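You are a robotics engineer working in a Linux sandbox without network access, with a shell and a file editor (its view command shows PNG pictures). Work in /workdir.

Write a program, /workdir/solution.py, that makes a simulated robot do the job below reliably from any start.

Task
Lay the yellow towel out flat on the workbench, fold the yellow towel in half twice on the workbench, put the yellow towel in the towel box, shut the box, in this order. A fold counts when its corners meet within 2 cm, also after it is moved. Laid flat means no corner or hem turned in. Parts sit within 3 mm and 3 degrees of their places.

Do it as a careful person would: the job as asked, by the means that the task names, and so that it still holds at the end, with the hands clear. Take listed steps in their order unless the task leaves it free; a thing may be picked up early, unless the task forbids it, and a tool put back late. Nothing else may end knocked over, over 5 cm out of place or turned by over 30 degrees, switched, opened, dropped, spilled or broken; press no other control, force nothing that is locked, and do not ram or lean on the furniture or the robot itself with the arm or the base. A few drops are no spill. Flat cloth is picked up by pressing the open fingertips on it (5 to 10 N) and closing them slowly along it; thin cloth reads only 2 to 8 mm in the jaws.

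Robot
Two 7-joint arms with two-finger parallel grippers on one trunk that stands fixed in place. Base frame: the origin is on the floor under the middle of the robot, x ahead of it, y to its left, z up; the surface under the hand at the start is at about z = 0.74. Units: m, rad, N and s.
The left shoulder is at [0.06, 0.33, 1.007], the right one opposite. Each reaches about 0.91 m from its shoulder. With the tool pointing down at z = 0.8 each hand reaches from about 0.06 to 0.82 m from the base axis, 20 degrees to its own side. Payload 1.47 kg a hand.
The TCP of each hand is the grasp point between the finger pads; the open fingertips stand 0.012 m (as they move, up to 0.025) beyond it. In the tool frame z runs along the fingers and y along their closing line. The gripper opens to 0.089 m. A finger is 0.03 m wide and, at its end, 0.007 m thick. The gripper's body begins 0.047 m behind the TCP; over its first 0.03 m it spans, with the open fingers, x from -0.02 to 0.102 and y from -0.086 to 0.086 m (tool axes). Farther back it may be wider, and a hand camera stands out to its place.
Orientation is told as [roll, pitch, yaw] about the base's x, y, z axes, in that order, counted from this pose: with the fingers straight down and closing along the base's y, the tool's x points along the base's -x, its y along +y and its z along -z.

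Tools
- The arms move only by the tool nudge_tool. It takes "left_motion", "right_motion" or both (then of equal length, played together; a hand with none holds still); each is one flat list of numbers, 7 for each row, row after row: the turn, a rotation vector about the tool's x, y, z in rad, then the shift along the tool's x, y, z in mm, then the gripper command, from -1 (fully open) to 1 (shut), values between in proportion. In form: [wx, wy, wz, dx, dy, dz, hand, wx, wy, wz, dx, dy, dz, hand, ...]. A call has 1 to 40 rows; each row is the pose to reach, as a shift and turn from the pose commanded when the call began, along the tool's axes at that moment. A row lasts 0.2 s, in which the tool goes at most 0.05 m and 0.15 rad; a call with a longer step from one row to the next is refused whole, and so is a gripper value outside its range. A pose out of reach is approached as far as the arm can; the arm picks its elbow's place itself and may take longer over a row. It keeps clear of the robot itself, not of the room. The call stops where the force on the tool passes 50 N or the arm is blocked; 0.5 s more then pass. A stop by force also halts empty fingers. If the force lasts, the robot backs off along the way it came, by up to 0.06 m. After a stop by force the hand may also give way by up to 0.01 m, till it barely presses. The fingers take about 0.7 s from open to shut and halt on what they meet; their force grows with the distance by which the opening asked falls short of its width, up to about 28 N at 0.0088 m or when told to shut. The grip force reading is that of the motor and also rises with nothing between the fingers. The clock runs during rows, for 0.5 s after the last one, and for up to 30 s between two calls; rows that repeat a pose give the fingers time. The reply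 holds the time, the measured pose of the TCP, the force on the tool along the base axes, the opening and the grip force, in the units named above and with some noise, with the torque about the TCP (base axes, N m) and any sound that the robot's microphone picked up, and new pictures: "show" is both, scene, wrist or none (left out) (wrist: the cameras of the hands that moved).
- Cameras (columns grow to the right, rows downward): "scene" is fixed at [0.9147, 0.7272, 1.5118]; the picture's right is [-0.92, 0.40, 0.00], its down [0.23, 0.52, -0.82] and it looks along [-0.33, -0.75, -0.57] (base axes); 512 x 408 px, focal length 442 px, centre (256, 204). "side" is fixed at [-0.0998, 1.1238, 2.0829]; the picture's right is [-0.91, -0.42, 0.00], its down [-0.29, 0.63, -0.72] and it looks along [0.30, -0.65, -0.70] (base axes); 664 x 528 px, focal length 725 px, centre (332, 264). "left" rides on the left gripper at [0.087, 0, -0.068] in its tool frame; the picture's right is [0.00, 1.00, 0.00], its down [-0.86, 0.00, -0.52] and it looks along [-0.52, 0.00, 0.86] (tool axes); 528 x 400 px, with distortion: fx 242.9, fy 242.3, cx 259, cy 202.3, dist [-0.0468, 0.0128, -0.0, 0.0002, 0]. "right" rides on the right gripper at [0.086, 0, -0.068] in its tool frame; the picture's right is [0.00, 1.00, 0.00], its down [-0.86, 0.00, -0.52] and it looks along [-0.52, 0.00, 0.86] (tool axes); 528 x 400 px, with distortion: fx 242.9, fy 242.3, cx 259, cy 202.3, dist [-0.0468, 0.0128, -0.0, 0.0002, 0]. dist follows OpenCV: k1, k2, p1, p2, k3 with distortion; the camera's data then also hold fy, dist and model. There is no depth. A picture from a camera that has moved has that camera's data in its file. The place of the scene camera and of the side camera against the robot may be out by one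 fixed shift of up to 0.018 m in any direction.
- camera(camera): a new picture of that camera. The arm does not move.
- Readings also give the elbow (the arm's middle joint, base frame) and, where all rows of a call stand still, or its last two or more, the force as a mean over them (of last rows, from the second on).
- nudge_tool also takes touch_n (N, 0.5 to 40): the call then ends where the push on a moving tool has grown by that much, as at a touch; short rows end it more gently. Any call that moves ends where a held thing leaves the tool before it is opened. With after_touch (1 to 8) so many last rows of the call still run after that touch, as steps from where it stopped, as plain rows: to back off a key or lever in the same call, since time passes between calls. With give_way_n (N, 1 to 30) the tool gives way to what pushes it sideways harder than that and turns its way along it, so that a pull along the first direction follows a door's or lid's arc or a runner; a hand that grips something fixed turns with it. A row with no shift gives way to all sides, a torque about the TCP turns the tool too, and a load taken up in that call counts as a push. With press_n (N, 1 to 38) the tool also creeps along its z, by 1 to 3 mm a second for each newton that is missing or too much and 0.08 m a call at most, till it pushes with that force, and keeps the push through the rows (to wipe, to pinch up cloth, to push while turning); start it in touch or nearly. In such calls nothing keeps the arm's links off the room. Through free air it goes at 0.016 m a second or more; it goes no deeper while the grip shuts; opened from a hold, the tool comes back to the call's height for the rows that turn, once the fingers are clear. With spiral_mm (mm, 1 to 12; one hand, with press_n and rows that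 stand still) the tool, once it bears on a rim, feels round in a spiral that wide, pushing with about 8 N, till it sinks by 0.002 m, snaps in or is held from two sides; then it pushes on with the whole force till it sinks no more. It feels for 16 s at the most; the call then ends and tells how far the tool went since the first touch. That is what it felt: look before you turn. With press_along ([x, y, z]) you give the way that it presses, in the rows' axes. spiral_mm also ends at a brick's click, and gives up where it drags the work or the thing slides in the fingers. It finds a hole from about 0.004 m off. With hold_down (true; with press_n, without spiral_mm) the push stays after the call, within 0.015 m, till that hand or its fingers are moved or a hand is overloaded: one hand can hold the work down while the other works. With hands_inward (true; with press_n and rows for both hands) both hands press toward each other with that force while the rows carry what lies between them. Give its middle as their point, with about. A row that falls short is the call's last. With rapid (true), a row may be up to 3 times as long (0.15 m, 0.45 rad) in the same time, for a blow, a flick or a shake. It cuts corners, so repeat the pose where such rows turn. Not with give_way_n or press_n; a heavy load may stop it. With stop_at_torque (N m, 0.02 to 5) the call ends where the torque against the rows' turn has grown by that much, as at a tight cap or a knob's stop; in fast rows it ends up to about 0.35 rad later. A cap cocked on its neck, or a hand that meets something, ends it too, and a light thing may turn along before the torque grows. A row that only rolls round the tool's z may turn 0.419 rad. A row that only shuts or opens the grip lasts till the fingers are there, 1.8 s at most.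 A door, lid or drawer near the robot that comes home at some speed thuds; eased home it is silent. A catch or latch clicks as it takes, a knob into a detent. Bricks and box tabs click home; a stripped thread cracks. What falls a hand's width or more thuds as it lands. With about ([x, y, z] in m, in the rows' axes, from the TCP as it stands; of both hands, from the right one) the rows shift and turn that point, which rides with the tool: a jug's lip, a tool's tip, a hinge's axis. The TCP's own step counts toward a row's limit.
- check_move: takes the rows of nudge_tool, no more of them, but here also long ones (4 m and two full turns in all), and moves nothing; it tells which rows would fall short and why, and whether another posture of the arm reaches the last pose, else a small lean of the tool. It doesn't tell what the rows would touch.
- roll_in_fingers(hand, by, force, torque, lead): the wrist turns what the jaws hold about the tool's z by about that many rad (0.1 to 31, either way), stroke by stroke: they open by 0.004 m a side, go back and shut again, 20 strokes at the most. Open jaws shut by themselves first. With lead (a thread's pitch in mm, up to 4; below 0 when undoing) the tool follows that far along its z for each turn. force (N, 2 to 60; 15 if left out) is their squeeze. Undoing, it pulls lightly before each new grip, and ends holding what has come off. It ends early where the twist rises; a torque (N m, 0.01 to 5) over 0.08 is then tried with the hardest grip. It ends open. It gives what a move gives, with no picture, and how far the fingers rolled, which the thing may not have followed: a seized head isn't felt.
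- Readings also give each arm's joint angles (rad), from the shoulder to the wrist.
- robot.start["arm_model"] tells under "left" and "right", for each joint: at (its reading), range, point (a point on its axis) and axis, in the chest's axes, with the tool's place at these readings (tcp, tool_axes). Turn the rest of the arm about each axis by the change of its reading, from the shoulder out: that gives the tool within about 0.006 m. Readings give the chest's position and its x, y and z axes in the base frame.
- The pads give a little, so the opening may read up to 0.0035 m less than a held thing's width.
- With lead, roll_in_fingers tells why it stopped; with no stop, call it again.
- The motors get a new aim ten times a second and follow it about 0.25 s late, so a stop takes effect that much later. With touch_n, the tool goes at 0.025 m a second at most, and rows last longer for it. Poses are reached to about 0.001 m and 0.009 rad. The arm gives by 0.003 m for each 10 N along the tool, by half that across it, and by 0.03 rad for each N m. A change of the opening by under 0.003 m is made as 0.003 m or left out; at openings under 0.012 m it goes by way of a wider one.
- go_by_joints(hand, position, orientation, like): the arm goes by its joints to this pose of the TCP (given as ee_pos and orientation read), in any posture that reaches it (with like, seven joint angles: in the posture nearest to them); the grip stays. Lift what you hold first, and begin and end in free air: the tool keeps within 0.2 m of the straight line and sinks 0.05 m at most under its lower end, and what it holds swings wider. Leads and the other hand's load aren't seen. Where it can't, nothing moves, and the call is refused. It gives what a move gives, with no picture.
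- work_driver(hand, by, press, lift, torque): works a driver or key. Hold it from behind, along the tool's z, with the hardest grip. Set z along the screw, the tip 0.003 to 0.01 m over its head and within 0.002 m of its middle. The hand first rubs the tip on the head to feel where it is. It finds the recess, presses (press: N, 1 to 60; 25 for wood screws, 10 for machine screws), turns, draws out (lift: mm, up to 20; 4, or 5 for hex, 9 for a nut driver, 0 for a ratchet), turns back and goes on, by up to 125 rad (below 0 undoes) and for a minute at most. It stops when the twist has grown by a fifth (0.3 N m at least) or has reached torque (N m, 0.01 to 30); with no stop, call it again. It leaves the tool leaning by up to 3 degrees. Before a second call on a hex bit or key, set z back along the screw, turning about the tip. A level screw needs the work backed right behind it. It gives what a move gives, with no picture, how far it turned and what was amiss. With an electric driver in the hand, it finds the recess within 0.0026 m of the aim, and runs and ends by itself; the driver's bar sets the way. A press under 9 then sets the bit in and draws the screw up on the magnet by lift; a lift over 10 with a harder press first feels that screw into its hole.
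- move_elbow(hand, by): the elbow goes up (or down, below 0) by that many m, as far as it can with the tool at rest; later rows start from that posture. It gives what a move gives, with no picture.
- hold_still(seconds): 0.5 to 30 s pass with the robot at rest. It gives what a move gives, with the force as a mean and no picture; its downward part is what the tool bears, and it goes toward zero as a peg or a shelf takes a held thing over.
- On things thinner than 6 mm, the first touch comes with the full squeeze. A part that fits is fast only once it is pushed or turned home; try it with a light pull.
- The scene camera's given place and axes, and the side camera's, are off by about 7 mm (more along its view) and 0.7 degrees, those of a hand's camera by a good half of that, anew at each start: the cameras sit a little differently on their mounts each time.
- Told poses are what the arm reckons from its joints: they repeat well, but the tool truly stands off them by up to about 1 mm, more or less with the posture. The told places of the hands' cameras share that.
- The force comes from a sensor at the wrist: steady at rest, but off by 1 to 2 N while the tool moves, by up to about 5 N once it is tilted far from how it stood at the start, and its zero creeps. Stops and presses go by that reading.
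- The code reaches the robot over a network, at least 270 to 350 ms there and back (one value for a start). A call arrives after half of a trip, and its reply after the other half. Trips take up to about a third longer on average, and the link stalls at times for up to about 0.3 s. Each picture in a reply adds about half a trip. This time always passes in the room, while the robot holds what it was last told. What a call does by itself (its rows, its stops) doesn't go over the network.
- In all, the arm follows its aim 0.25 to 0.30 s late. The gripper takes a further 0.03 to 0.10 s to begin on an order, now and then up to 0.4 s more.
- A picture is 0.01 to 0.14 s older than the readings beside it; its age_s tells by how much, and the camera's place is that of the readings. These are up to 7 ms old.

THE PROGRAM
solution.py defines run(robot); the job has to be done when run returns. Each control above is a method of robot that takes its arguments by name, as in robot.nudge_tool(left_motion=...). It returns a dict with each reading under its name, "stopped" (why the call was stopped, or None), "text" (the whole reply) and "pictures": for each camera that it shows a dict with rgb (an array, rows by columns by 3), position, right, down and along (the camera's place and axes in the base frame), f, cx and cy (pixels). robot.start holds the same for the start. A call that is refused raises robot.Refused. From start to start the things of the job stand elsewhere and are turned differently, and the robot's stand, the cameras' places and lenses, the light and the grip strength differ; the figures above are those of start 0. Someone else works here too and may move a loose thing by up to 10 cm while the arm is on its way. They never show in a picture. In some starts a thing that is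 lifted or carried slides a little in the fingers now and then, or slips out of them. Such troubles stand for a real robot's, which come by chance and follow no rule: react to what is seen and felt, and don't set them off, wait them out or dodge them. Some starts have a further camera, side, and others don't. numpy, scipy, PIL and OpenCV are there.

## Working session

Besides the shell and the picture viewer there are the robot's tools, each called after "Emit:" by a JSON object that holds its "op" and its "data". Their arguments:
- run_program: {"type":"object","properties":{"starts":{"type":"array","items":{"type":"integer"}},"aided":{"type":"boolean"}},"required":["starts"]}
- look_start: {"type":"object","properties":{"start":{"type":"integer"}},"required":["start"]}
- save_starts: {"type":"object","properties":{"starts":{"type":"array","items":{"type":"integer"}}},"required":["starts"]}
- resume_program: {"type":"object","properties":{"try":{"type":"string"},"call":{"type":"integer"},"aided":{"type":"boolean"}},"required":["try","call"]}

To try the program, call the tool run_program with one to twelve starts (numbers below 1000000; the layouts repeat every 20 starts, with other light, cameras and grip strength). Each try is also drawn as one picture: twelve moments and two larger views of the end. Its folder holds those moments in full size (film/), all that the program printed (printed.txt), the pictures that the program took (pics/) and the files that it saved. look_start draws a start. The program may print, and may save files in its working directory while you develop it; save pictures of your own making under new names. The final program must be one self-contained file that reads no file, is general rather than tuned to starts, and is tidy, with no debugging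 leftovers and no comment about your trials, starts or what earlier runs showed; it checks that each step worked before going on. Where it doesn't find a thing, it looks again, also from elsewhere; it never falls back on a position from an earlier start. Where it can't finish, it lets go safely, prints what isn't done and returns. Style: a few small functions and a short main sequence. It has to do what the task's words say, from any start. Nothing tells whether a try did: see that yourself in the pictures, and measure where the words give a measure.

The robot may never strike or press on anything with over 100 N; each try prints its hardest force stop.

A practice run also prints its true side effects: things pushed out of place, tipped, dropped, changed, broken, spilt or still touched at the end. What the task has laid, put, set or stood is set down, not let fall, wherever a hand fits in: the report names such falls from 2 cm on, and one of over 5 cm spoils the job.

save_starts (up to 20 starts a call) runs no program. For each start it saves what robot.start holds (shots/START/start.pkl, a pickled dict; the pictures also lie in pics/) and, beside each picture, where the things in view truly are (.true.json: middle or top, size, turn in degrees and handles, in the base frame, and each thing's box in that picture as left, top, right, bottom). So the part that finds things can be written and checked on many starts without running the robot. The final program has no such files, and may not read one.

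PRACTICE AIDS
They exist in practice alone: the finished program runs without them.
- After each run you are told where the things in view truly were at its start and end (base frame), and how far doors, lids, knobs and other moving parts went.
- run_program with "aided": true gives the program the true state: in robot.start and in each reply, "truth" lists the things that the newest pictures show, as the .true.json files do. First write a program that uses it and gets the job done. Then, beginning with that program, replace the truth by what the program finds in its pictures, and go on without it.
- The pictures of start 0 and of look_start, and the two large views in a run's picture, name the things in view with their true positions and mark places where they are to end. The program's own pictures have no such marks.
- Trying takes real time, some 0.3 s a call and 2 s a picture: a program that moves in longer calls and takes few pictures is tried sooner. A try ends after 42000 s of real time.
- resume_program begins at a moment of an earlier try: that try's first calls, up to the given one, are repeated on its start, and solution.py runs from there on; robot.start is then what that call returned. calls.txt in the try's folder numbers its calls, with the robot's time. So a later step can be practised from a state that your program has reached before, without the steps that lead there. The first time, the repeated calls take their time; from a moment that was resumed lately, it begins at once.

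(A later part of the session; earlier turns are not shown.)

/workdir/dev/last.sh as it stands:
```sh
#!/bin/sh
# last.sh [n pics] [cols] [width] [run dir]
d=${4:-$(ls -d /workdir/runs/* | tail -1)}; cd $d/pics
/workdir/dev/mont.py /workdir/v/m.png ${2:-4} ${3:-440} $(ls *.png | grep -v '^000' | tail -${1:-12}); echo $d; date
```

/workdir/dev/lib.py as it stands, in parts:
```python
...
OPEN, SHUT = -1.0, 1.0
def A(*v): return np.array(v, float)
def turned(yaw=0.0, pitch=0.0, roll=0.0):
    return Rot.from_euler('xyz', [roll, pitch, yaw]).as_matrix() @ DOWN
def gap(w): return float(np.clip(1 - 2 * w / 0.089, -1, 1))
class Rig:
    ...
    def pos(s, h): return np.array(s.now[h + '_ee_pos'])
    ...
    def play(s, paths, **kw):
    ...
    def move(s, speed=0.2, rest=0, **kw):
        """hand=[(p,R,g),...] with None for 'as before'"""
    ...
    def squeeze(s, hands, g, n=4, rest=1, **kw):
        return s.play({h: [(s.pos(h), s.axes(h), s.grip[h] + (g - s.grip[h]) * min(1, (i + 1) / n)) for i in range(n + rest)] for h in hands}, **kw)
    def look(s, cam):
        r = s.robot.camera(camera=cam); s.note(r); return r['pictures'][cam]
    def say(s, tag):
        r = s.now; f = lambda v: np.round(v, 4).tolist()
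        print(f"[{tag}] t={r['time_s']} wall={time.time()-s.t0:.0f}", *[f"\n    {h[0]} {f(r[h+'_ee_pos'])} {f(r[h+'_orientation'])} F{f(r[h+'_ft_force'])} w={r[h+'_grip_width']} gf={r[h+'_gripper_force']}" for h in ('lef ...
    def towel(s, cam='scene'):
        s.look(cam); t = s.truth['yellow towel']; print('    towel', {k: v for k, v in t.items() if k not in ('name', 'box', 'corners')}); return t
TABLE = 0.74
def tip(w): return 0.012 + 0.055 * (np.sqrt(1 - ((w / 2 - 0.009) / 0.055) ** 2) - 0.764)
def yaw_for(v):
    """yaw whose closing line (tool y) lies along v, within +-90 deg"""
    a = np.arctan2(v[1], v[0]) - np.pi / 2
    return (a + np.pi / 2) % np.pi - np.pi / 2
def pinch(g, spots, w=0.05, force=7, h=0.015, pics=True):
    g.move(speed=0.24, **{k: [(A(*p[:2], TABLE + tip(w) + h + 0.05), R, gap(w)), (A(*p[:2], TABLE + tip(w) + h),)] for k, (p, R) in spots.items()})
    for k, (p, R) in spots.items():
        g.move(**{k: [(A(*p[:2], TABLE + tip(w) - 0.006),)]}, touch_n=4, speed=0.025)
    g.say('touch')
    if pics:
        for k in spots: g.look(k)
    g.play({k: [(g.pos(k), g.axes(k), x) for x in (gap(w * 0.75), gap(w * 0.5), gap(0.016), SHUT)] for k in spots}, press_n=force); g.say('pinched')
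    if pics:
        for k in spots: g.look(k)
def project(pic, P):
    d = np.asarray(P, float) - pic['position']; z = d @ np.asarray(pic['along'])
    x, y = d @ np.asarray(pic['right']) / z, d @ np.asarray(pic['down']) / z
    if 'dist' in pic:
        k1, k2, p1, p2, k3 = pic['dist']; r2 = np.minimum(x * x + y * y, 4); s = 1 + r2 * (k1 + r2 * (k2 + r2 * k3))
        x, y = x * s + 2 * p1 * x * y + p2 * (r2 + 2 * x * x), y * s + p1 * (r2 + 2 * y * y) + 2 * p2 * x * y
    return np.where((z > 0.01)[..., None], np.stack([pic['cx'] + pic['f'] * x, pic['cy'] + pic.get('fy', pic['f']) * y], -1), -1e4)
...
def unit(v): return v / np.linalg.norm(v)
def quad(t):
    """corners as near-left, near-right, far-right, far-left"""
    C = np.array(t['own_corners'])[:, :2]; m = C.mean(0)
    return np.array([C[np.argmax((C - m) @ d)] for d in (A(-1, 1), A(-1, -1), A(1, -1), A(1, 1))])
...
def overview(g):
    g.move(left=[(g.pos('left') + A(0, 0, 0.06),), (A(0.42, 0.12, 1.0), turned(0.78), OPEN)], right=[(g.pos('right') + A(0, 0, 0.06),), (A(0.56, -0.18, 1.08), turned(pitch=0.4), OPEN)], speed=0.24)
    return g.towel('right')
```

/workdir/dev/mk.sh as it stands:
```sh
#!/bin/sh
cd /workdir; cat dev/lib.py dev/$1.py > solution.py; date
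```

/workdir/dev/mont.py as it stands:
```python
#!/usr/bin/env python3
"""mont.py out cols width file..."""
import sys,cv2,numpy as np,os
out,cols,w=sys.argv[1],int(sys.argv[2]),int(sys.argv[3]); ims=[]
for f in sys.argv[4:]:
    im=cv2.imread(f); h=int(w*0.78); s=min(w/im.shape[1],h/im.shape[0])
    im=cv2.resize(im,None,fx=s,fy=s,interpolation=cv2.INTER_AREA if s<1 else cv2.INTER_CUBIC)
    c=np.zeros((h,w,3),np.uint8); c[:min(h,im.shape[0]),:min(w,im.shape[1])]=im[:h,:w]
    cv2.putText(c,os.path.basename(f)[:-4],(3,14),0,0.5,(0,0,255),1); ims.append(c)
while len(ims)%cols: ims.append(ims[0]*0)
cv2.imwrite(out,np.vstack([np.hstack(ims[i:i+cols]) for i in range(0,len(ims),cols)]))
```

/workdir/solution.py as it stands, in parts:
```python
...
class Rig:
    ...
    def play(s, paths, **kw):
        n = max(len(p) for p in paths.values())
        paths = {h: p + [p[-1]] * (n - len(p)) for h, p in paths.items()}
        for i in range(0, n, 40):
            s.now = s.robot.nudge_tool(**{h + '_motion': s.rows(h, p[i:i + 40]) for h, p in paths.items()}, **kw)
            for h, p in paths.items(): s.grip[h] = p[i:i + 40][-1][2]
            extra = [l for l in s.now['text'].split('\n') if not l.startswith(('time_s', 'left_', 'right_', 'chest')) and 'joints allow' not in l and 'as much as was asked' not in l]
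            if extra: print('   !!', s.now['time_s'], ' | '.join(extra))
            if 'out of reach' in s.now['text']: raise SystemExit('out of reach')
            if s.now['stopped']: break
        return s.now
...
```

View /workdir/v/m.png

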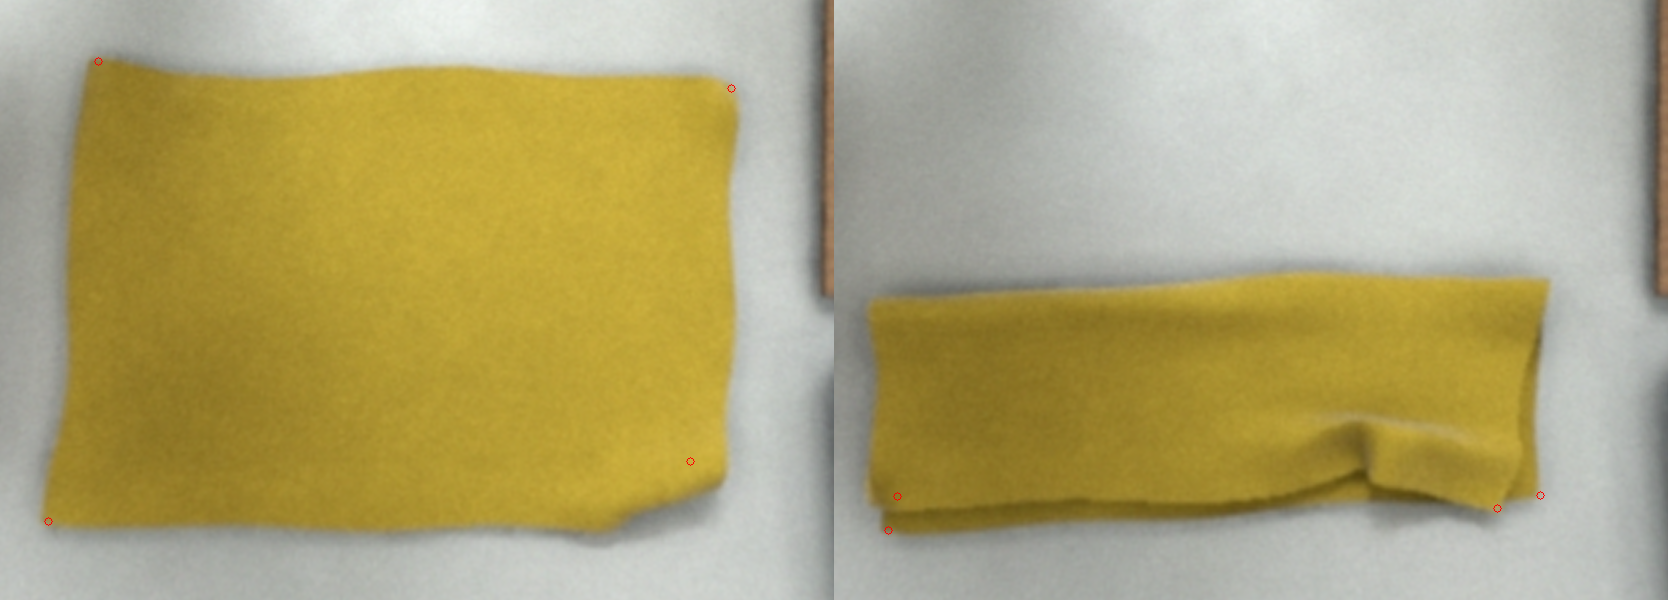

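```bash
cd /workdir; python3 - <<'E'
s=open('dev/lib.py').read()
i=s.index('def pinch'); j=s.index('def project')
s=s[:i]+'''def pinch(g, spots, w=0.045, h=0.015, pics=True, deeper=0.001):
    g.move(speed=0.24, **{k: [(A(*p[:2], TABLE + tip(w) + h + 0.05), R, gap(w)), (A(*p[:2], TABLE + tip(w) + h),)] for k, (p, R) in spots.items()})
    z = {}
    for k, (p, R) in spots.items():
        g.move(**{k: [(A(*p[:2], TABLE + tip(w) - 0.006),)]}, touch_n=4, speed=0.025); z[k] = g.pos(k)[2]
    g.say('touch')
    if pics:
        for k in spots: g.look(k)
    g.play({k: [(A(*p[:2], z[k] - deeper + tip(w * f) - tip(w)) + A(0, 0, 0.0002 * (i % 2)), R, gap(w * f) if f else SHUT) for i, f in enumerate((1, 0.85, 0.7, 0.55, 0.4, 0, 0))] for k, (p, R) in spots.items()}); g.say('pinched')
    if pics:
        for k in spots: g.look(k)
'''+s[j:]
open('dev/lib.py','w').write(s)
E
cat > dev/e5.py <<'E'
H = np.pi / 2
def run(robot):
    g = Rig(robot)
    def both(way, yl, yr, yaw, **kw): g.move(left=[(A(x, yl, z), turned(yaw)) for x, z in way], right=[(A(x, yr, z), turned(-yaw)) for x, z in way], **kw)
    yl, yr = g.pos('left')[1] - 0.008, g.pos('right')[1] + 0.002
    both([(0.60, 1.055)], yl, yr, 0.78, speed=0.1)
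    both([(0.5, 0.98), (0.37, 0.80), (0.325, 0.775)], yl, yr, 0.78, speed=0.22); g.say('laid')
    g.squeeze(['left', 'right'], gap(0.05), n=1, rest=0)
    Q = quad(overview(g))
    ml, mr = (Q[0] + Q[3]) / 2, (Q[1] + Q[2]) / 2; d = unit(ml - mr)
    g.move(left=[(A(*ml, 0.9), turned(H))], right=[(A(*mr, 0.9), turned(-H))], speed=0.24)
    pinch(g, {'left': (ml - 0.022 * d, turned(H)), 'right': (mr + 0.022 * d, turned(-H))}, w=0.04)
    yl, yr = g.pos('left')[1], g.pos('right')[1]
    both([(ml[0], 0.82), (0.53, 0.93)], yl, yr, H, speed=0.15, rest=2); g.say('hang'); g.towel()
    both([(0.48, 0.89), (0.40, 0.795), (0.37, 0.775)], yl, yr, H, speed=0.15); g.say('laid'); g.towel()
    g.squeeze(['left', 'right'], gap(0.06), n=1, rest=0)
    t = overview(g); C = np.array(t['own_corners'])[:, :2]
    e = [C[C[:, 1] > C[:, 1].mean()].mean(0), C[C[:, 1] < C[:, 1].mean()].mean(0)]
    m = (e[0] + e[1]) / 2 - A(0.068, 0)
    pinch(g, {'right': (m, turned(yaw_for(e[0] - e[1])))}, w=0.05, h=0.02, deeper=0.002)
    g.move(right=[(A(*m, 0.85),), (A(m[0], m[1] + 0.1, 0.98),)], speed=0.15, rest=2); g.say('hang2'); g.towel(); g.look('right')
    g.move(right=[(A(m[0], m[1] + 0.04, 0.93),), (A(m[0], m[1] - 0.07, 0.81),), (A(m[0], m[1] - 0.11, 0.785),)], speed=0.15); g.say('laid2'); g.towel(); g.look('right')
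    g.squeeze(['right'], gap(0.07), n=1, rest=0)
    overview(g); g.look('scene')
E
dev/mk.sh e5
```

```text
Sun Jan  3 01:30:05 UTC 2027
```

Emit:
{"op": "resume_program", "data": {"try": "007_start9", "call": 62, "aided": true}}

```text
start 9: the program ran to its end; ended at 168 s after 36 calls; force stops 0; side effects: none; picture: runs/008_start9/film.png
truly, at the start (base frame, m): yellow towel middle [0.571, 0.186, 0.762], its own corners [[0.602, 0.134, 0.76], [0.67, 0.261, 0.796], [0.468, 0.267, 0.776], [0.481, 0.088, 0.747]], 33% lying open; workbench top [0.597, -0.195, 0.74], turned -90.0 degrees; towel box top [0.417, -0.535, 0.745], turned -90.0 degrees; towel box lid middle [0.344, 0.198, 0.757], turned 0.0 degrees; drip tray middle [0.571, 0.183, 0.754], turned -86.0 degrees; towel box middle [0.417, -0.535, 0.767], turned -90.0 degrees
truly, at the end (base frame, m): yellow towel middle [0.416, -0.205, 0.753], its own corners [[0.502, -0.128, 0.744], [0.461, -0.12, 0.743], [0.414, -0.075, 0.746], [0.48, -0.104, 0.743]], 32% lying open; workbench top [0.597, -0.195, 0.74], turned -90.0 degrees; towel box top [0.417, -0.535, 0.745], turned -90.0 degrees; towel box lid middle [0.344, 0.198, 0.757], turned 0.0 degrees; drip tray middle [0.571, 0.183, 0.754], turned -86.0 degrees
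 -0.6, 3.9] w=0.0064 gf=4.5 
    r [0.4136, -0.3463, 0.7694] [-0.002, -0.001, -1.567] F[-1.5, -0.1, 6.3] w=0.0068 gf=5.8
[hang] t=135.1 wall=145 
    l [0.5301, -0.0067, 0.9268] [0.005, -0.005, 1.573] F[-0.3, -0.5, -0.3] w=0.006 gf=4.0 
    r [0.529, -0.3468, 0.9283] [0.002, -0.002, -1.576] F[-0.4, -0.2, 0.0] w=0.006 gf=3.8
    towel {'centre': [0.528, -0.176, 0.84], 'top_z': 0.916, 'own_corners': [[0.505, -0.386, 0.8], [0.493, -0.365, 0.783], [0.508, 0.02, 0.783], [0.523, 0.01, 0.778]], 'lies_open': 0.14}
[laid] t=138.4 wall=164 
    l [0.3704, -0.0063, 0.7757] [-0.005, 0.003, 1.567] F[-0.1, -0.5, 0.9] w=0.006 gf=3.9 
    r [0.372, -0.3462, 0.7772] [0.009, 0.0, -1.571] F[1.6, 0.1, 4.9] w=0.0064 gf=4.9
    towel {'centre': [0.418, -0.175, 0.748], 'top_z': 0.766, 'own_corners': [[0.482, -0.388, 0.743], [0.439, -0.368, 0.743], [0.455, 0.023, 0.746], [0.492, 0.011, 0.743]], 'lies_open': 0.48}
    towel {'centre': [0.424, -0.176, 0.748], 'top_z': 0.767, 'own_corners': [[0.503, -0.381, 0.743], [0.456, -0.365, 0.743], [0.467, 0.019, 0.746], [0.502, 0.005, 0.743]], 'lies_open': 0.51}
[touch] t=150.3 wall=209 
    l [0.4193, 0.1196, 0.9999] [-0.002, -0.007, 0.783] F[-0.3, -0.4, -0.1] w=0.0872 gf=0.0 
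    r [0.4151, -0.1807, 0.7714] [-0.002, -0.002, -0.011] F[0.3, -0.2, 2.4] w=0.05 gf=0.3
[pinched] t=154.2 wall=236 
    l [0.4193, 0.1197, 0.9999] [-0.002, -0.007, 0.783] F[-0.2, -0.3, -0.1] w=0.0872 gf=0.1 
    r [0.4136, -0.1808, 0.7724] [0.004, 0.0, -0.016] F[0.2, -1.4, 8.5] w=0.0064 gf=19.8
[hang2] t=157.6 wall=263 
    l [0.4194, 0.1197, 0.9999] [-0.002, -0.007, 0.783] F[-0.3, -0.2, -0.3] w=0.0872 gf=0.1 
    r [0.4136, -0.0802, 0.9777] [0.006, 0.002, -0.016] F[0.3, -0.1, -0.4] w=0.0056 gf=17.5
    towel {'centre': [0.418, -0.077, 0.863], 'top_z': 0.969, 'own_corners': [[0.498, -0.081, 0.768], [0.463, -0.079, 0.769], [0.419, -0.054, 0.743], [0.479, -0.07, 0.772]], 'lies_open': 0.09}
[laid2] t=161.8 wall=290 
    l [0.4194, 0.1197, 0.9999] [-0.002, -0.007, 0.783] F[-0.2, -0.2, -0.3] w=0.0872 gf=0.0 
    r [0.414, -0.2914, 0.7857] [0.004, 0.002, -0.016] F[0.3, 0.5, 0.2] w=0.0056 gf=17.3
    towel {'centre': [0.416, -0.209, 0.753], 'top_z': 0.778, 'own_corners': [[0.502, -0.132, 0.744], [0.461, -0.124, 0.743], [0.414, -0.078, 0.746], [0.479, -0.108, 0.743]], 'lies_open': 0.31}
    towel {'centre': [0.416, -0.205, 0.753], 'top_z': 0.773, 'own_corners': [[0.502, -0.128, 0.744], [0.461, -0.12, 0.743], [0.414, -0.075, 0.746], [0.48, -0.104, 0.743]], 'lies_open': 0.32}
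```

```bash
cd /workdir; dev/last.sh 16 4 440; head -12 runs/008*/printed.txt
```

```text
/workdir/runs/008_start9
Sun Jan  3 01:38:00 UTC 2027
[laid] t=108.8 wall=29 
    l [0.3266, 0.012, 0.7748] [-0.002, -0.004, 0.782] F[0.3, -0.2, 1.1] w=0.0056 gf=4.4 
    r [0.3253, -0.324, 0.7747] [0.005, 0.002, -0.781] F[0.1, -0.2, 0.1] w=0.0048 gf=25.0
    towel {'centre': [0.427, -0.174, 0.745], 'top_z': 0.769, 'own_corners': [[0.537, -0.395, 0.743], [0.287, -0.342, 0.743], [0.311, 0.028, 0.743], [0.581, 0.003, 0.743]], 'lies_open': 0.93}
[touch] t=122.7 wall=65 
    l [0.4438, -0.0074, 0.7692] [0.002, -0.002, 1.571] F[0.1, -0.1, 0.7] w=0.0396 gf=0.0 
    r [0.4144, -0.3467, 0.7688] [-0.005, -0.003, -1.571] F[-0.5, -0.2, 2.5] w=0.0396 gf=0.1
[pinched] t=131.3 wall=119 
    l [0.4446, -0.0064, 0.7705] [-0.002, 0.003, 1.571] F[-1.1, -0.6, 3.9] w=0.0064 gf=4.5 
    r [0.4136, -0.3463, 0.7694] [-0.002, -0.001, -1.567] F[-1.5, -0.1, 6.3] w=0.0068 gf=5.8
[hang] t=135.1 wall=145 
    l [0.5301, -0.0067, 0.9268] [0.005, -0.005, 1.573] F[-0.3, -0.5, -0.3] w=0.006 gf=4.0 
```

View /workdir/v/m.png

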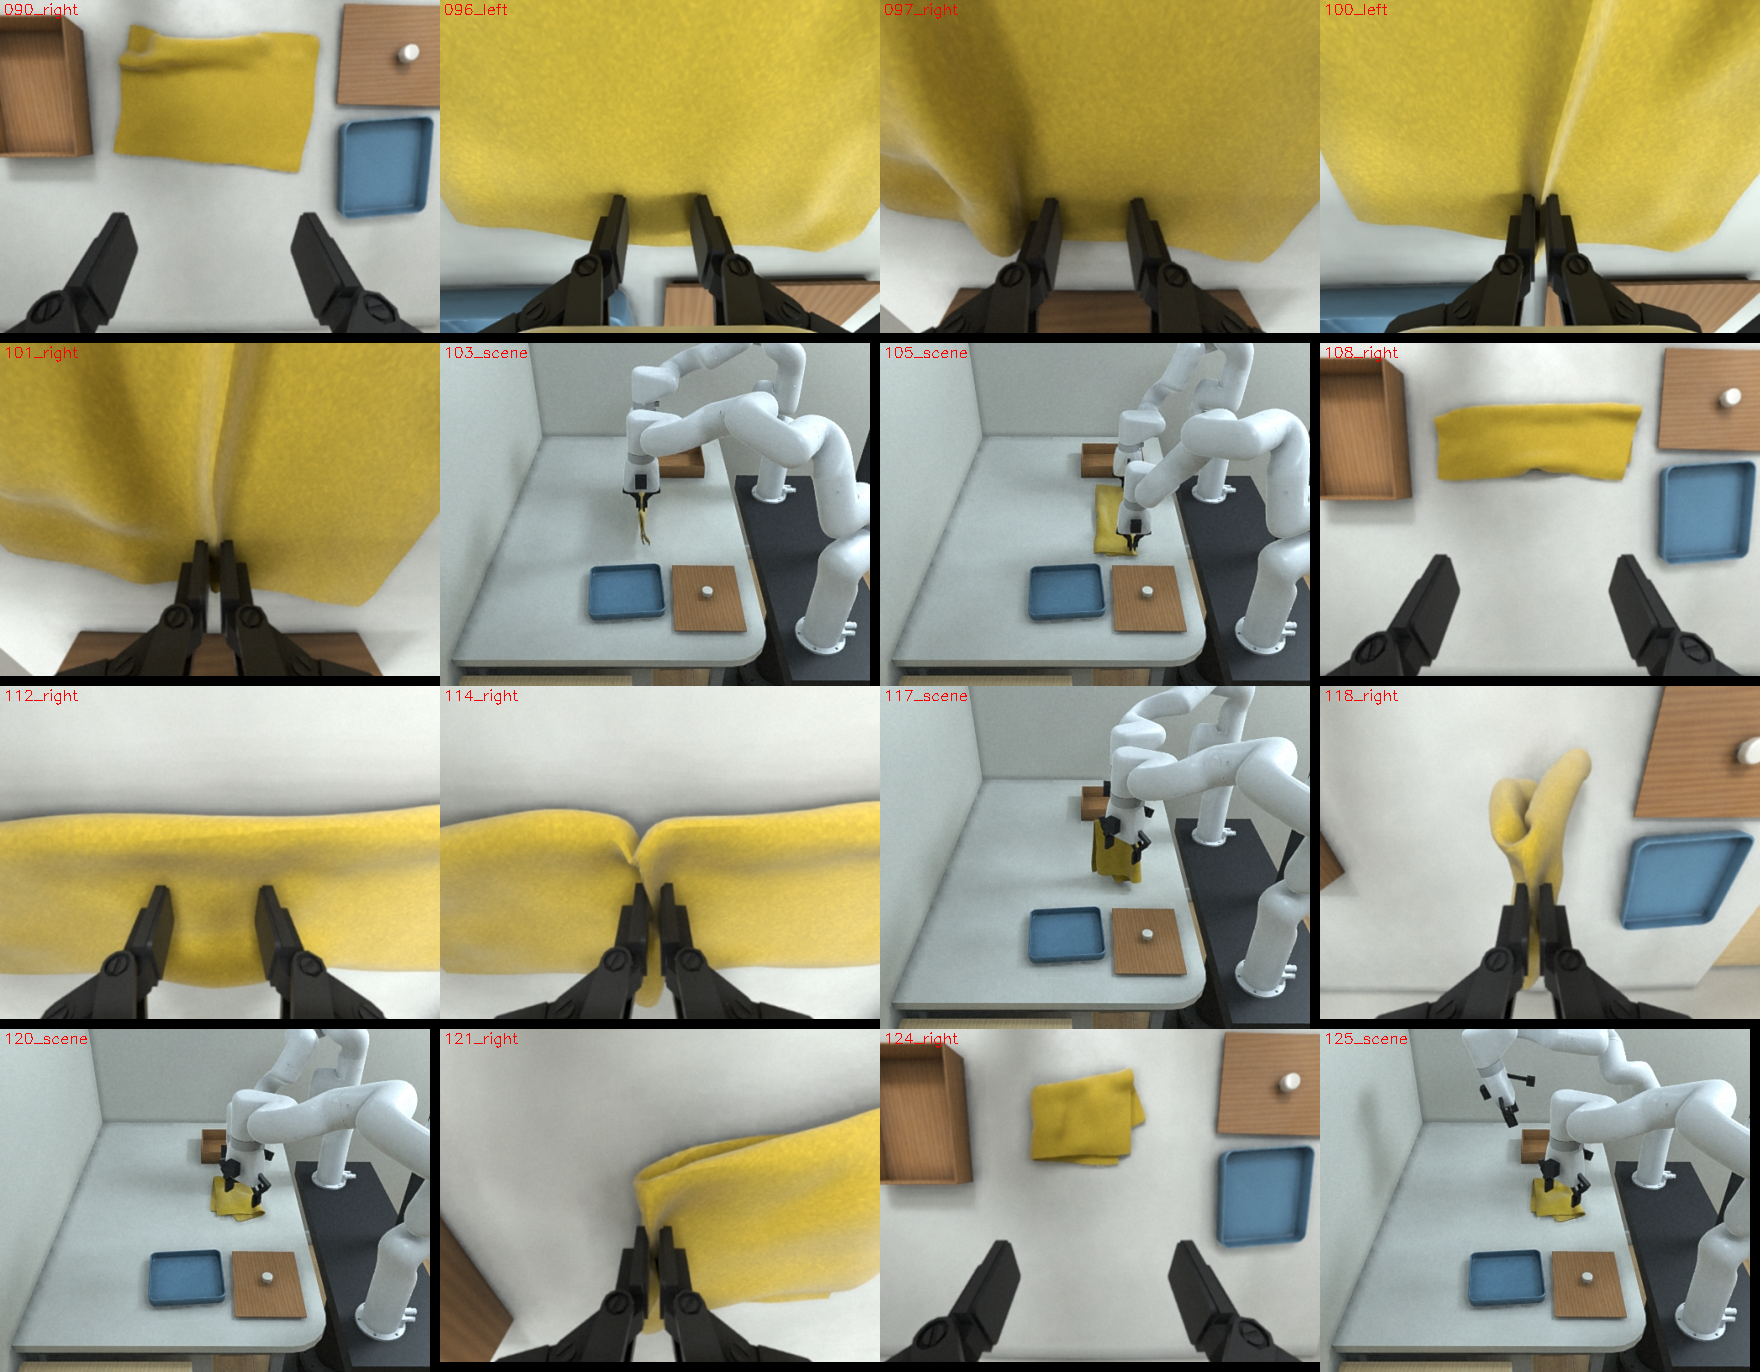

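```bash
cd /workdir
cat >> dev/lib.py <<'E'
UP = A(0, 0, 1)
def edge_pose(I, o, w, yaw, floor=TABLE + 0.001, most=0.45):
    th = min(most, np.arcsin(np.clip((I[2] - floor) / (w + 0.007), 0, 1))); o = A(o[0], o[1], 0)
    R = Rot.from_rotvec(np.cross(UP, o) * th).as_matrix() @ turned(yaw)
    return I + (o * np.cos(th) - UP * np.sin(th)) * w / 2 - R[:, 2] * tip(w), R
def edge_pinch(g, h, E, o, depth, zi, yaw, end=0.018, spare=0.008, most=0.45):
    w = depth + spare; I = A(*(E - o * depth), zi)
    p, R = edge_pose(I, o, w, yaw)
    g.move(speed=0.24, **{h: [(p + 0.07 * UP, R, gap(w)), (p + 0.012 * UP,)]})
    g.move(speed=0.03, **{h: [(p,)]}, rest=1); g.say('down'); g.look(h)
    ws = np.linspace(w, end, 8)[1:]
    rows = [(*edge_pose(I, o, x, yaw, most=most), gap(x)) for x in ws]
    g.play({h: rows + [(*rows[-1][:2], SHUT)]}); g.say('pinched'); g.towel(h)
E
cat > dev/e6.py <<'E'
H = np.pi / 2
def run(robot):
    g = Rig(robot)
    def both(way, yl, yr, yaw, **kw): g.move(left=[(A(x, yl, z), turned(yaw)) for x, z in way], right=[(A(x, yr, z), turned(-yaw)) for x, z in way], **kw)
    yl, yr = g.pos('left')[1] - 0.004, g.pos('right')[1] + 0.002
    both([(0.68, 1.055)], yl, yr, 0.78, speed=0.12)
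    both([(0.58, 0.98), (0.43, 0.80), (0.33, 0.775)], yl, yr, 0.78, speed=0.22); g.say('laid')
    g.squeeze(['left', 'right'], gap(0.05), n=1, rest=0)
    Q = quad(overview(g))
    ml, mr = (Q[0] + Q[3]) / 2, (Q[1] + Q[2]) / 2; d = unit(ml - mr)
    g.move(left=[(A(*ml, 0.9), turned(H))], right=[(A(*mr, 0.9), turned(-H))], speed=0.24)
    pinch(g, {'left': (ml - 0.022 * d, turned(H)), 'right': (mr + 0.022 * d, turned(-H))}, w=0.04, pics=False)
    yl, yr = g.pos('left')[1], g.pos('right')[1]
    both([(ml[0], 0.82), (0.58, 0.93)], yl, yr, H, speed=0.15, rest=2); g.say('hang'); g.towel()
    both([(0.53, 0.89), (0.44, 0.795), (0.37, 0.775)], yl, yr, H, speed=0.15); g.say('laid'); g.towel()
    g.squeeze(['left', 'right'], gap(0.06), n=1, rest=0)
    t = overview(g); C = np.array(t['own_corners'])[:, :2]
    L, Rr = C[C[:, 1] > C[:, 1].mean()], C[C[:, 1] < C[:, 1].mean()]
    el, er = L.mean(0) - A(0.068, 0), A(Rr[:, 0].mean() - 0.068, Rr[:, 1].min())
    o = A(0, -1); depth = 0.048
    edge_pinch(g, 'right', er, o, depth, 0.7475, 0.0)
    a = g.pos('right'); b = A(el[0], el[1] - depth + 0.005, 0.785)
    way = [(a + (b - a) * f + z * UP, turned()) for f, z in ((0.06, 0.035), (0.42, 0.135), (0.6, 0.135), (0.97, 0.03), (1, 0))]
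    g.move(right=way[:3], speed=0.15); g.towel(); g.look('right')
    g.move(right=way[3:], speed=0.15); g.say('over'); g.towel(); g.look('right')
    g.squeeze(['right'], gap(0.05), n=1, rest=0); g.towel('right')
    g.move(right=[(b + A(0, 0.06, -0.003),)], speed=0.06); g.say('swept'); g.towel('right')
    overview(g); g.look('scene')
E
sed -i 's/A(0, 0, 0.0002 \* (i % 2))/R[:, 0] * 0.001 * (i % 2)/; s/(1, 0.85, 0.7, 0.55, 0.4, 0, 0)/(1, 0.85, 0.7, 0.55, 0.4, 0)/' dev/lib.py; dev/mk.sh e6
```

```text
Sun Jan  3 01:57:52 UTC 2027
```

Emit:
{"op": "resume_program", "data": {"try": "007_start9", "call": 62, "aided": true}}

```text
start 9: the program crashed; ended at 145 s after 18 calls; force stops 0; side effects: none; picture: runs/009_start9/film.png
truly, at the start (base frame, m): yellow towel middle [0.571, 0.186, 0.762], its own corners [[0.602, 0.134, 0.76], [0.67, 0.261, 0.796], [0.468, 0.267, 0.776], [0.481, 0.088, 0.747]], 33% lying open; workbench top [0.597, -0.195, 0.74], turned -90.0 degrees; towel box top [0.417, -0.535, 0.745], turned -90.0 degrees; towel box lid middle [0.344, 0.198, 0.757], turned 0.0 degrees; drip tray middle [0.571, 0.183, 0.754], turned -86.0 degrees; towel box middle [0.417, -0.535, 0.767], turned -90.0 degrees
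truly, at the end (base frame, m): yellow towel middle [0.433, -0.168, 0.746], its own corners [[0.507, -0.369, 0.747], [0.497, -0.358, 0.743], [0.487, 0.026, 0.747], [0.498, 0.02, 0.747]], 52% lying open; workbench top [0.597, -0.195, 0.74], turned -90.0 degrees; towel box top [0.417, -0.535, 0.745], turned -90.0 degrees; towel box lid middle [0.344, 0.198, 0.757], turned 0.0 degrees; drip tray middle [0.571, 0.183, 0.754], turned -86.0 degrees; towel box middle [0.417, -0.535, 0.767], turned -90.0 degrees
[laid] t=110.5 wall=34 
    l [0.3303, 0.015, 0.7736] [0.0, 0.0, 0.78] F[-0.6, -0.7, 2.1] w=0.0056 gf=3.4 
    r [0.3295, -0.3257, 0.7758] [0.0, -0.004, -0.782] F[0.4, 0.3, 0.2] w=0.0048 gf=24.6
    towel {'centre': [0.44, -0.168, 0.743], 'top_z': 0.748, 'own_corners': [[0.572, -0.379, 0.743], [0.297, -0.352, 0.743], [0.314, 0.029, 0.743], [0.583, 0.022, 0.743]], 'lies_open': 1.0}
[touch] t=126.7 wall=69 
    l [0.4474, 0.0031, 0.769] [-0.002, -0.004, 1.571] F[0.1, -0.2, 1.3] w=0.04 gf=0.2 
    r [0.4361, -0.3435, 0.7688] [0.004, 0.003, -1.575] F[0.5, -0.7, 2.2] w=0.04 gf=0.4
[pinched] t=129.2 wall=80 
    l [0.4479, 0.0016, 0.77] [-0.003, 0.0, 1.566] F[-0.8, -0.3, 3.7] w=0.0044 gf=25.1 
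    r [0.4347, -0.3423, 0.7689] [0.0, 0.004, -1.569] F[-0.8, -0.7, 5.5] w=0.0068 gf=3.2
[hang] t=132.8 wall=101 
    l [0.5803, 0.003, 0.9274] [-0.002, 0.0, 1.573] F[-0.1, -0.2, -0.4] w=0.0044 gf=24.6 
    r [0.5789, -0.3428, 0.928] [0.002, -0.003, -1.569] F[0.2, 0.3, -0.2] w=0.0064 gf=2.5
    towel {'centre': [0.579, -0.168, 0.838], 'top_z': 0.918, 'own_corners': [[0.579, -0.377, 0.782], [0.565, -0.359, 0.779], [0.569, 0.026, 0.782], [0.587, 0.023, 0.778]], 'lies_open': 0.11}
[laid] t=136.4 wall=122 
    l [0.3692, 0.0012, 0.7762] [0.004, 0.0, 1.571] F[0.2, -0.1, 1.1] w=0.0044 gf=25.0 
    r [0.3703, -0.3417, 0.7767] [0.002, -0.003, -1.571] F[0.3, 0.1, 1.3] w=0.0068 gf=2.8
    towel {'centre': [0.429, -0.169, 0.747], 'top_z': 0.767, 'own_corners': [[0.49, -0.377, 0.747], [0.482, -0.365, 0.743], [0.482, 0.028, 0.747], [0.493, 0.023, 0.747]], 'lies_open': 0.52}
    towel {'centre': [0.433, -0.168, 0.746], 'top_z': 0.758, 'own_corners': [[0.507, -0.369, 0.747], [0.497, -0.358, 0.743], [0.487, 0.026, 0.747], [0.498, 0.02, 0.747]], 'lies_open': 0.52}
   !! 145.0 right hand out of reach, approached as far as the arm can: row 4 (row 4: joint 3, 7 at its end (1 is at the shoulder); short by 0.025 m and 0.035 rad)
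out of reach
```

```bash
cd /workdir; dev/last.sh 16 4 440; head -18 runs/009*/printed.txt
```

```text
/workdir/runs/009_start9
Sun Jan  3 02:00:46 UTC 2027
[laid] t=110.5 wall=34 
    l [0.3303, 0.015, 0.7736] [0.0, 0.0, 0.78] F[-0.6, -0.7, 2.1] w=0.0056 gf=3.4 
    r [0.3295, -0.3257, 0.7758] [0.0, -0.004, -0.782] F[0.4, 0.3, 0.2] w=0.0048 gf=24.6
    towel {'centre': [0.44, -0.168, 0.743], 'top_z': 0.748, 'own_corners': [[0.572, -0.379, 0.743], [0.297, -0.352, 0.743], [0.314, 0.029, 0.743], [0.583, 0.022, 0.743]], 'lies_open': 1.0}
[touch] t=126.7 wall=69 
    l [0.4474, 0.0031, 0.769] [-0.002, -0.004, 1.571] F[0.1, -0.2, 1.3] w=0.04 gf=0.2 
    r [0.4361, -0.3435, 0.7688] [0.004, 0.003, -1.575] F[0.5, -0.7, 2.2] w=0.04 gf=0.4
[pinched] t=129.2 wall=80 
    l [0.4479, 0.0016, 0.77] [-0.003, 0.0, 1.566] F[-0.8, -0.3, 3.7] w=0.0044 gf=25.1 
    r [0.4347, -0.3423, 0.7689] [0.0, 0.004, -1.569] F[-0.8, -0.7, 5.5] w=0.0068 gf=3.2
[hang] t=132.8 wall=101 
    l [0.5803, 0.003, 0.9274] [-0.002, 0.0, 1.573] F[-0.1, -0.2, -0.4] w=0.0044 gf=24.6 
    r [0.5789, -0.3428, 0.928] [0.002, -0.003, -1.569] F[0.2, 0.3, -0.2] w=0.0064 gf=2.5
    towel {'centre': [0.579, -0.168, 0.838], 'top_z': 0.918, 'own_corners': [[0.579, -0.377, 0.782], [0.565, -0.359, 0.779], [0.569, 0.026, 0.782], [0.587, 0.023, 0.778]], 'lies_open': 0.11}
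[laid] t=136.4 wall=122 
    l [0.3692, 0.0012, 0.7762] [0.004, 0.0, 1.571] F[0.2, -0.1, 1.1] w=0.0044 gf=25.0 
    r [0.3703, -0.3417, 0.7767] [0.002, -0.003, -1.571] F[0.3, 0.1, 1.3] w=0.0068 gf=2.8
    towel {'centre': [0.429, -0.169, 0.747], 'top_z': 0.767, 'own_corners': [[0.49, -0.377, 0.747], [0.482, -0.365, 0.743], [0.482, 0.028, 0.747], [0.493, 0.023, 0.747]], 'lies_open': 0.52}
```

View /workdir/v/m.png

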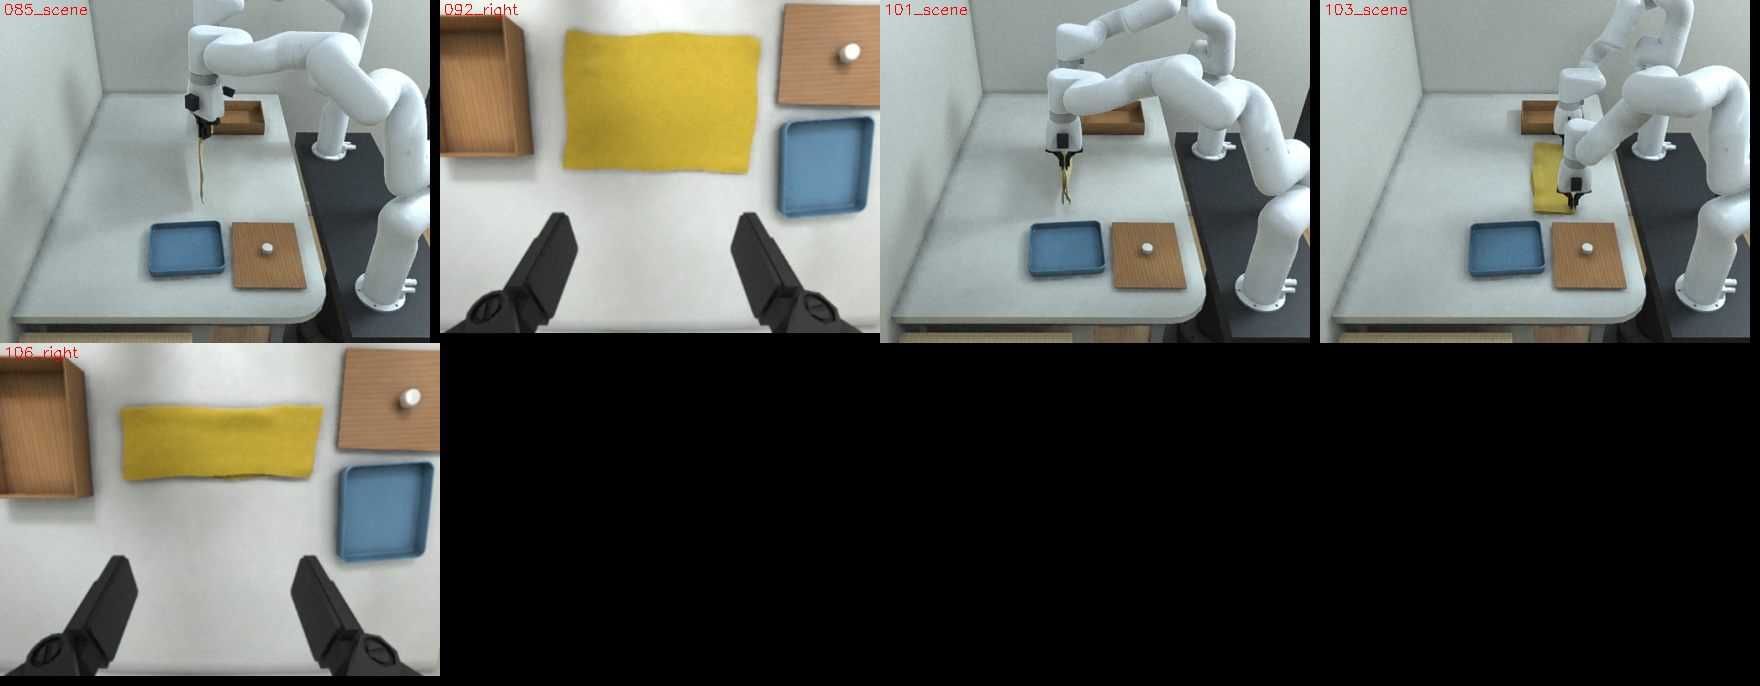

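```bash
cd /workdir; tail -22 runs/009_start9/calls.txt | sed 's/nudge_tool/N/;s/camera/c/' | tr '\n' ';'; mkdir -p src
cat > src/a_rig.py <<'E'
import cv2
import numpy as np
from scipy.optimize import least_squares
from scipy.spatial.transform import Rotation

# ---------------------------------------------------------------- the robot

HANDS = ("left", "right")
SIDE = {"left": 1.0, "right": -1.0}
SHOULDER = {h: np.array([0.06, 0.33 * SIDE[h], 1.007]) for h in HANDS}
FINGERS_DOWN = np.diag([-1.0, 1.0, -1.0])
UP = np.array([0.0, 0.0, 1.0])
WIDE = 0.089          # full opening of the jaws
FINGER = 0.007        # thickness of a fingertip
BENCH = 0.74


class Trouble(Exception):
    """A step did not go as planned."""


def vec(*values):
    return np.array(values, float)


def unit(v):
    return v / np.linalg.norm(v)


def heading(v):
    return np.arctan2(v[1], v[0])


def along(angle):
    return vec(np.cos(angle), np.sin(angle))


def wrapped(angle, period=2 * np.pi):
    return (angle + period / 2) % period - period / 2


def tip_length(gap):
    """How far the fingertips stand beyond the TCP at this opening."""
    return 0.012 + 0.055 * (np.sqrt(1 - ((gap / 2 - 0.009) / 0.055) ** 2) - 0.764)


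def pose(xy, z, yaw, gap, lean=(0.0, 0.0)):
    """A hand pose; lean is the level direction the fingers point in, times the angle."""
    return vec(xy[0], xy[1], z, yaw, lean[0], lean[1], gap)


def changed(old, xy=None, z=None, yaw=None, gap=None, lean=None, rise=0.0):
    return pose(old[:2] if xy is None else xy, (old[2] if z is None else z) + rise,
                old[3] if yaw is None else yaw, old[6] if gap is None else gap,
                old[4:6] if lean is None else lean)


def axes_of(p):
    turn = Rotation.from_rotvec([p[5], -p[4], 0]) * Rotation.from_rotvec([0, 0, p[3]])
    return turn.as_matrix() @ FINGERS_DOWN


def overreach(hand, p):
    """By how much the wrist would be too far from the shoulder."""
    z = axes_of(p)[:, 2]
    d = SHOULDER[hand] - p[:3] + 0.247 * z
    return np.hypot(d @ z, np.linalg.norm(d - (d @ z) * z) - 0.076) - 0.632


def within_reach(hand, p):
    """The pose, leaning away from the shoulder as far as its reach needs."""
    p, out = p.copy(), unit(p[:2] - SHOULDER[hand][:2])
    for _ in range(120):
        if overreach(hand, p) <= 0:
            break
        p[4:6] += 0.01 * out
    return p


def wrist_yaw(hand, xy, closing, near=None):
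    """The yaw that closes the jaws along a direction, well inside the wrist's range."""
    out = heading(np.asarray(xy[:2]) - SHOULDER[hand][:2])
    lowest = out + 0.45 * SIDE[hand]
    first = lowest + SIDE[hand] * (SIDE[hand] * (heading(closing) - np.pi / 2 - lowest) % np.pi)
    second = first + SIDE[hand] * np.pi
    if near is None or abs(second - out) > 2 * np.pi - 1.0:
        return first
    return min(first, second, key=lambda yaw: abs(yaw - near))


class Rig:
    """Moves the hands through way points given in the base frame."""

    def __init__(self, robot):
        self.robot, self.reply = robot, robot.start
        self.aim, self.sent = {}, {}
        for hand in HANDS:
            self.take_reading(hand, 0.0 if self.reply[hand + "_gripper_force"] > 2 else self.gap(hand))

    def gap(self, hand):
        return self.reply[hand + "_grip_width"]

    def force(self, hand):
        return np.array(self.reply[hand + "_ft_force"])

    def measured(self, hand):
        turn = Rotation.from_euler("xyz", self.reply[hand + "_orientation"])
        return np.array(self.reply[hand + "_ee_pos"]), turn.as_matrix() @ FINGERS_DOWN

    def take_reading(self, hand, gap):
        position, axes = self.sent[hand] = self.measured(hand)
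        level = axes[:2, 2]
        lean = level * np.arccos(-axes[2, 2]) / max(np.linalg.norm(level), 1e-9)
        x = Rotation.from_rotvec([-lean[1], lean[0], 0]).apply(axes[:, 0])
        near = self.aim[hand][3] if hand in self.aim else 2.2 * SIDE[hand]
        self.aim[hand] = pose(position, position[2], near + wrapped(heading(-x) - near), gap, lean)

    def rows(self, hand, poses):
        origin, axes = self.sent[hand]
        flat = []
        for p in poses:
            flat += [*Rotation.from_matrix(axes.T @ axes_of(p)).as_rotvec(),
                     *(1000 * axes.T @ (p[:3] - origin)), np.clip(1 - 2 * p[6] / WIDE, -1, 1)]
        return [float(v) for v in flat]

    def play(self, paths, **options):
        """Runs one row for each pose; tells whether a touch that was asked for ended it."""
        for start in range(0, len(next(iter(paths.values()))), 40):
            part = {h: path[start:start + 40] for h, path in paths.items()}
            real = {h: [within_reach(h, p) for p in path] for h, path in part.items()}
            self.reply = self.robot.nudge_tool(**{h + "_motion": self.rows(h, real[h]) for h in part}, **options)
            stopped, short = self.reply["stopped"], "out of reach" in self.reply["text"]
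            for hand in part:
                end = real[hand][-1]
                self.aim[hand], self.sent[hand] = part[hand][-1], (end[:3], axes_of(end))
                if stopped or short or np.linalg.norm(self.measured(hand)[0] - end[:3]) > 0.012:
                    self.take_reading(hand, end[6])
            if stopped and "as was asked" in stopped:
                return True
            if stopped or short:
                raise Trouble(stopped or "a pose is out of reach")
        return False

    def move(self, ways, speed=0.22, rest=0, **options):
        """Takes each hand through its list of poses; the hands pass their way points together."""
        paths = {h: [self.aim[h]] for h in ways}
        for k in range(max(map(len, ways.values()))):
            legs = {h: (paths[h][-1], way[min(k, len(way) - 1)]) for h, way in ways.items()}
            steps = max(self.steps(h, a, b, speed) for h, (a, b) in legs.items())
            for hand, (a, b) in legs.items():
                paths[hand] += list(np.linspace(a, b, steps + 1)[1:])
        return self.play({h: path[1:] + path[-1:] * rest for h, path in paths.items()}, **options)

    @staticmethod
    def steps(hand, a, b, speed):
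        steps = max(1, int(np.ceil(np.linalg.norm((b - a)[:3]) / (0.2 * speed))), int(np.ceil(abs(b[3] - a[3]) / 0.13)))
        while True:
            turns = Rotation.from_matrix([axes_of(within_reach(hand, p)) for p in np.linspace(a, b, steps + 1)])
            if (turns[:-1].inv() * turns[1:]).magnitude().max() < 0.135:
                return steps
            steps += 1 + steps // 8

    def set_gap(self, hands, gap):
        self.play({h: [changed(self.aim[h], gap=gap)] for h in hands})

    def look(self, camera):
        return self.robot.camera(camera=camera)["pictures"][camera]
E
cat > dev/dbg.py <<'E'

import time
class DevRig(Rig):
    def __init__(s, robot):
        s.truth = {}; s.t0 = time.time(); s.note(robot.start); s.calls = 0
        Rig.__init__(s, robot)
    def note(s, r):
        for t in r.get('truth') or []: s.truth[t['name']] = t
    def play(s, paths, **kw):
        try: return Rig.play(s, paths, **kw)
        finally:
            extra = [l for l in s.reply['text'].split('\n') if not l.startswith(('time_s', 'left_', 'right_', 'chest')) and 'joints allow' not in l and 'as much as was asked' not in l]
            if extra: print('   !!', s.reply['time_s'], ' | '.join(extra))
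    def look(s, cam):
        r = s.robot.camera(camera=cam); s.note(r); return r['pictures'][cam]
    def say(s, tag, hands=HANDS):
        r = s.reply; f = lambda v, n=4: np.round(v, n).tolist()
        print(f"[{tag}] t={r['time_s']} wall={time.time()-s.t0:.0f}", *[f"\n    {h[0]} {f(r[h+'_ee_pos'])} F{f(r[h+'_ft_force'])} w={r[h+'_grip_width']} gf={r[h+'_gripper_force']} j={f(r[h+'_joint angles'],1)}" for h in hands])
    def towel(s, cam='scene'):
        s.look(cam); t = s.truth['yellow towel']; C = np.array(t['own_corners'])
        print('    towel', t['own_corners'], 'top', t['top_z'], 'open', t['lies_open'], 'd01,12,23,30,02,13', [round(1000 * np.linalg.norm(C[a] - C[b])) for a, b in ((0, 1), (1, 2), (2, 3), (3, 0), (0, 2), (1, 3))]); return t
A = vec
E
cat > dev/mk2.sh <<'E'
#!/bin/sh
cd /workdir; cat src/a_rig.py dev/dbg.py $(for f in "$@"; do echo dev/$f.py; done) > solution.py; python3 -c "import ast;ast.parse(open('solution.py').read())"; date
E
chmod +x dev/mk2.sh
cat > dev/x.py <<'E'
PI = np.pi
def edge_pose(I, o, w, yaw, floor=BENCH + 0.001, most=0.45):
    th = min(most, np.arcsin(np.clip((I[2] - floor) / (w + FINGER), 0, 1)))
    p = pose((0, 0), 0, yaw, w, -o * th)
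    p[:3] = I + A(*(o * np.cos(th)), -np.sin(th)) * w / 2 - axes_of(p)[:, 2] * tip_length(w)
    return p
def edge_pinch(g, h, E, o, depth, zi, yaw, end=0.018, spare=0.008, most=0.45):
    w = depth + spare; I = A(*(E - o * depth), zi)
    p = edge_pose(I, o, w, yaw)
    g.move({h: [changed(p, rise=0.07), changed(p, rise=0.012)]})
    g.move({h: [p]}, speed=0.03, rest=1); g.say('down', [h]); g.look(h)
    rows = [edge_pose(I, o, x, yaw, most=most) for x in np.linspace(w, end, 8)[1:]]
    g.play({h: rows + [changed(rows[-1], gap=0)]}); g.say('pinched', [h]); g.towel(h)
def overview(g, xy=(0.36, -0.18)):
    g.move({'right': [changed(g.aim['right'], rise=0.06), pose(xy, 1.05, -PI, WIDE, (0.3, 0))]}, rest=1); g.say('overview', ['right'])
    return g.towel('right')
E
cat > dev/e7.py <<'E'
def run(robot):
    g = DevRig(robot); g.say('start'); t = g.towel('right'); C = np.array(t['own_corners'])[:, :2]
    L, Rr = C[C[:, 1] > C[:, 1].mean()], C[C[:, 1] < C[:, 1].mean()]
    el, er = L.mean(0) - A(0.068, 0), A(Rr[:, 0].mean() - 0.068, Rr[:, 1].min())
    o = A(0, -1); depth = 0.048
    edge_pinch(g, 'right', er, o, depth, 0.7475, -PI)
    a = changed(g.aim['right'], lean=(0, 0)); b = pose((el[0], el[1] - depth + 0.005), 0.785, -PI, 0)
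    way = [changed(a + (b - a) * f, rise=z) for f, z in ((0.06, 0.035), (0.42, 0.135), (0.6, 0.135), (0.97, 0.03), (1, 0))]
    g.move({'right': way[:3]}, speed=0.15); g.towel(); g.look('right')
    g.move({'right': way[3:]}, speed=0.15); g.say('over', ['right']); g.towel(); g.look('right')
    g.set_gap(['right'], 0.05); g.towel('right')
    g.move({'right': [changed(b, xy=b[:2] + A(0, 0.055), rise=-0.003, gap=0.05)]}, speed=0.06); g.say('swept', ['right']); g.towel('right')
    overview(g); g.look('scene')
E
dev/mk2.sh x e7
```

```text
59 97.7 s c;60 100.6 s N;61 103.5 s N;62 103.8 s c;63 106.5 s N;64 110.5 s N;65 112.7 s N;66 116.3 s N;67 116.6 s c;68 121.4 s N;69 123.1 s N;70 125.0 s N;71 126.7 s N;72 129.2 s N;73 132.8 s N;74 133.2 s c;75 136.4 s N;76 136.7 s c;77 138.3 s N;78 142.6 s N;79 142.9 s c;80 145.0 s N;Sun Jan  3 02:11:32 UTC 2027
```

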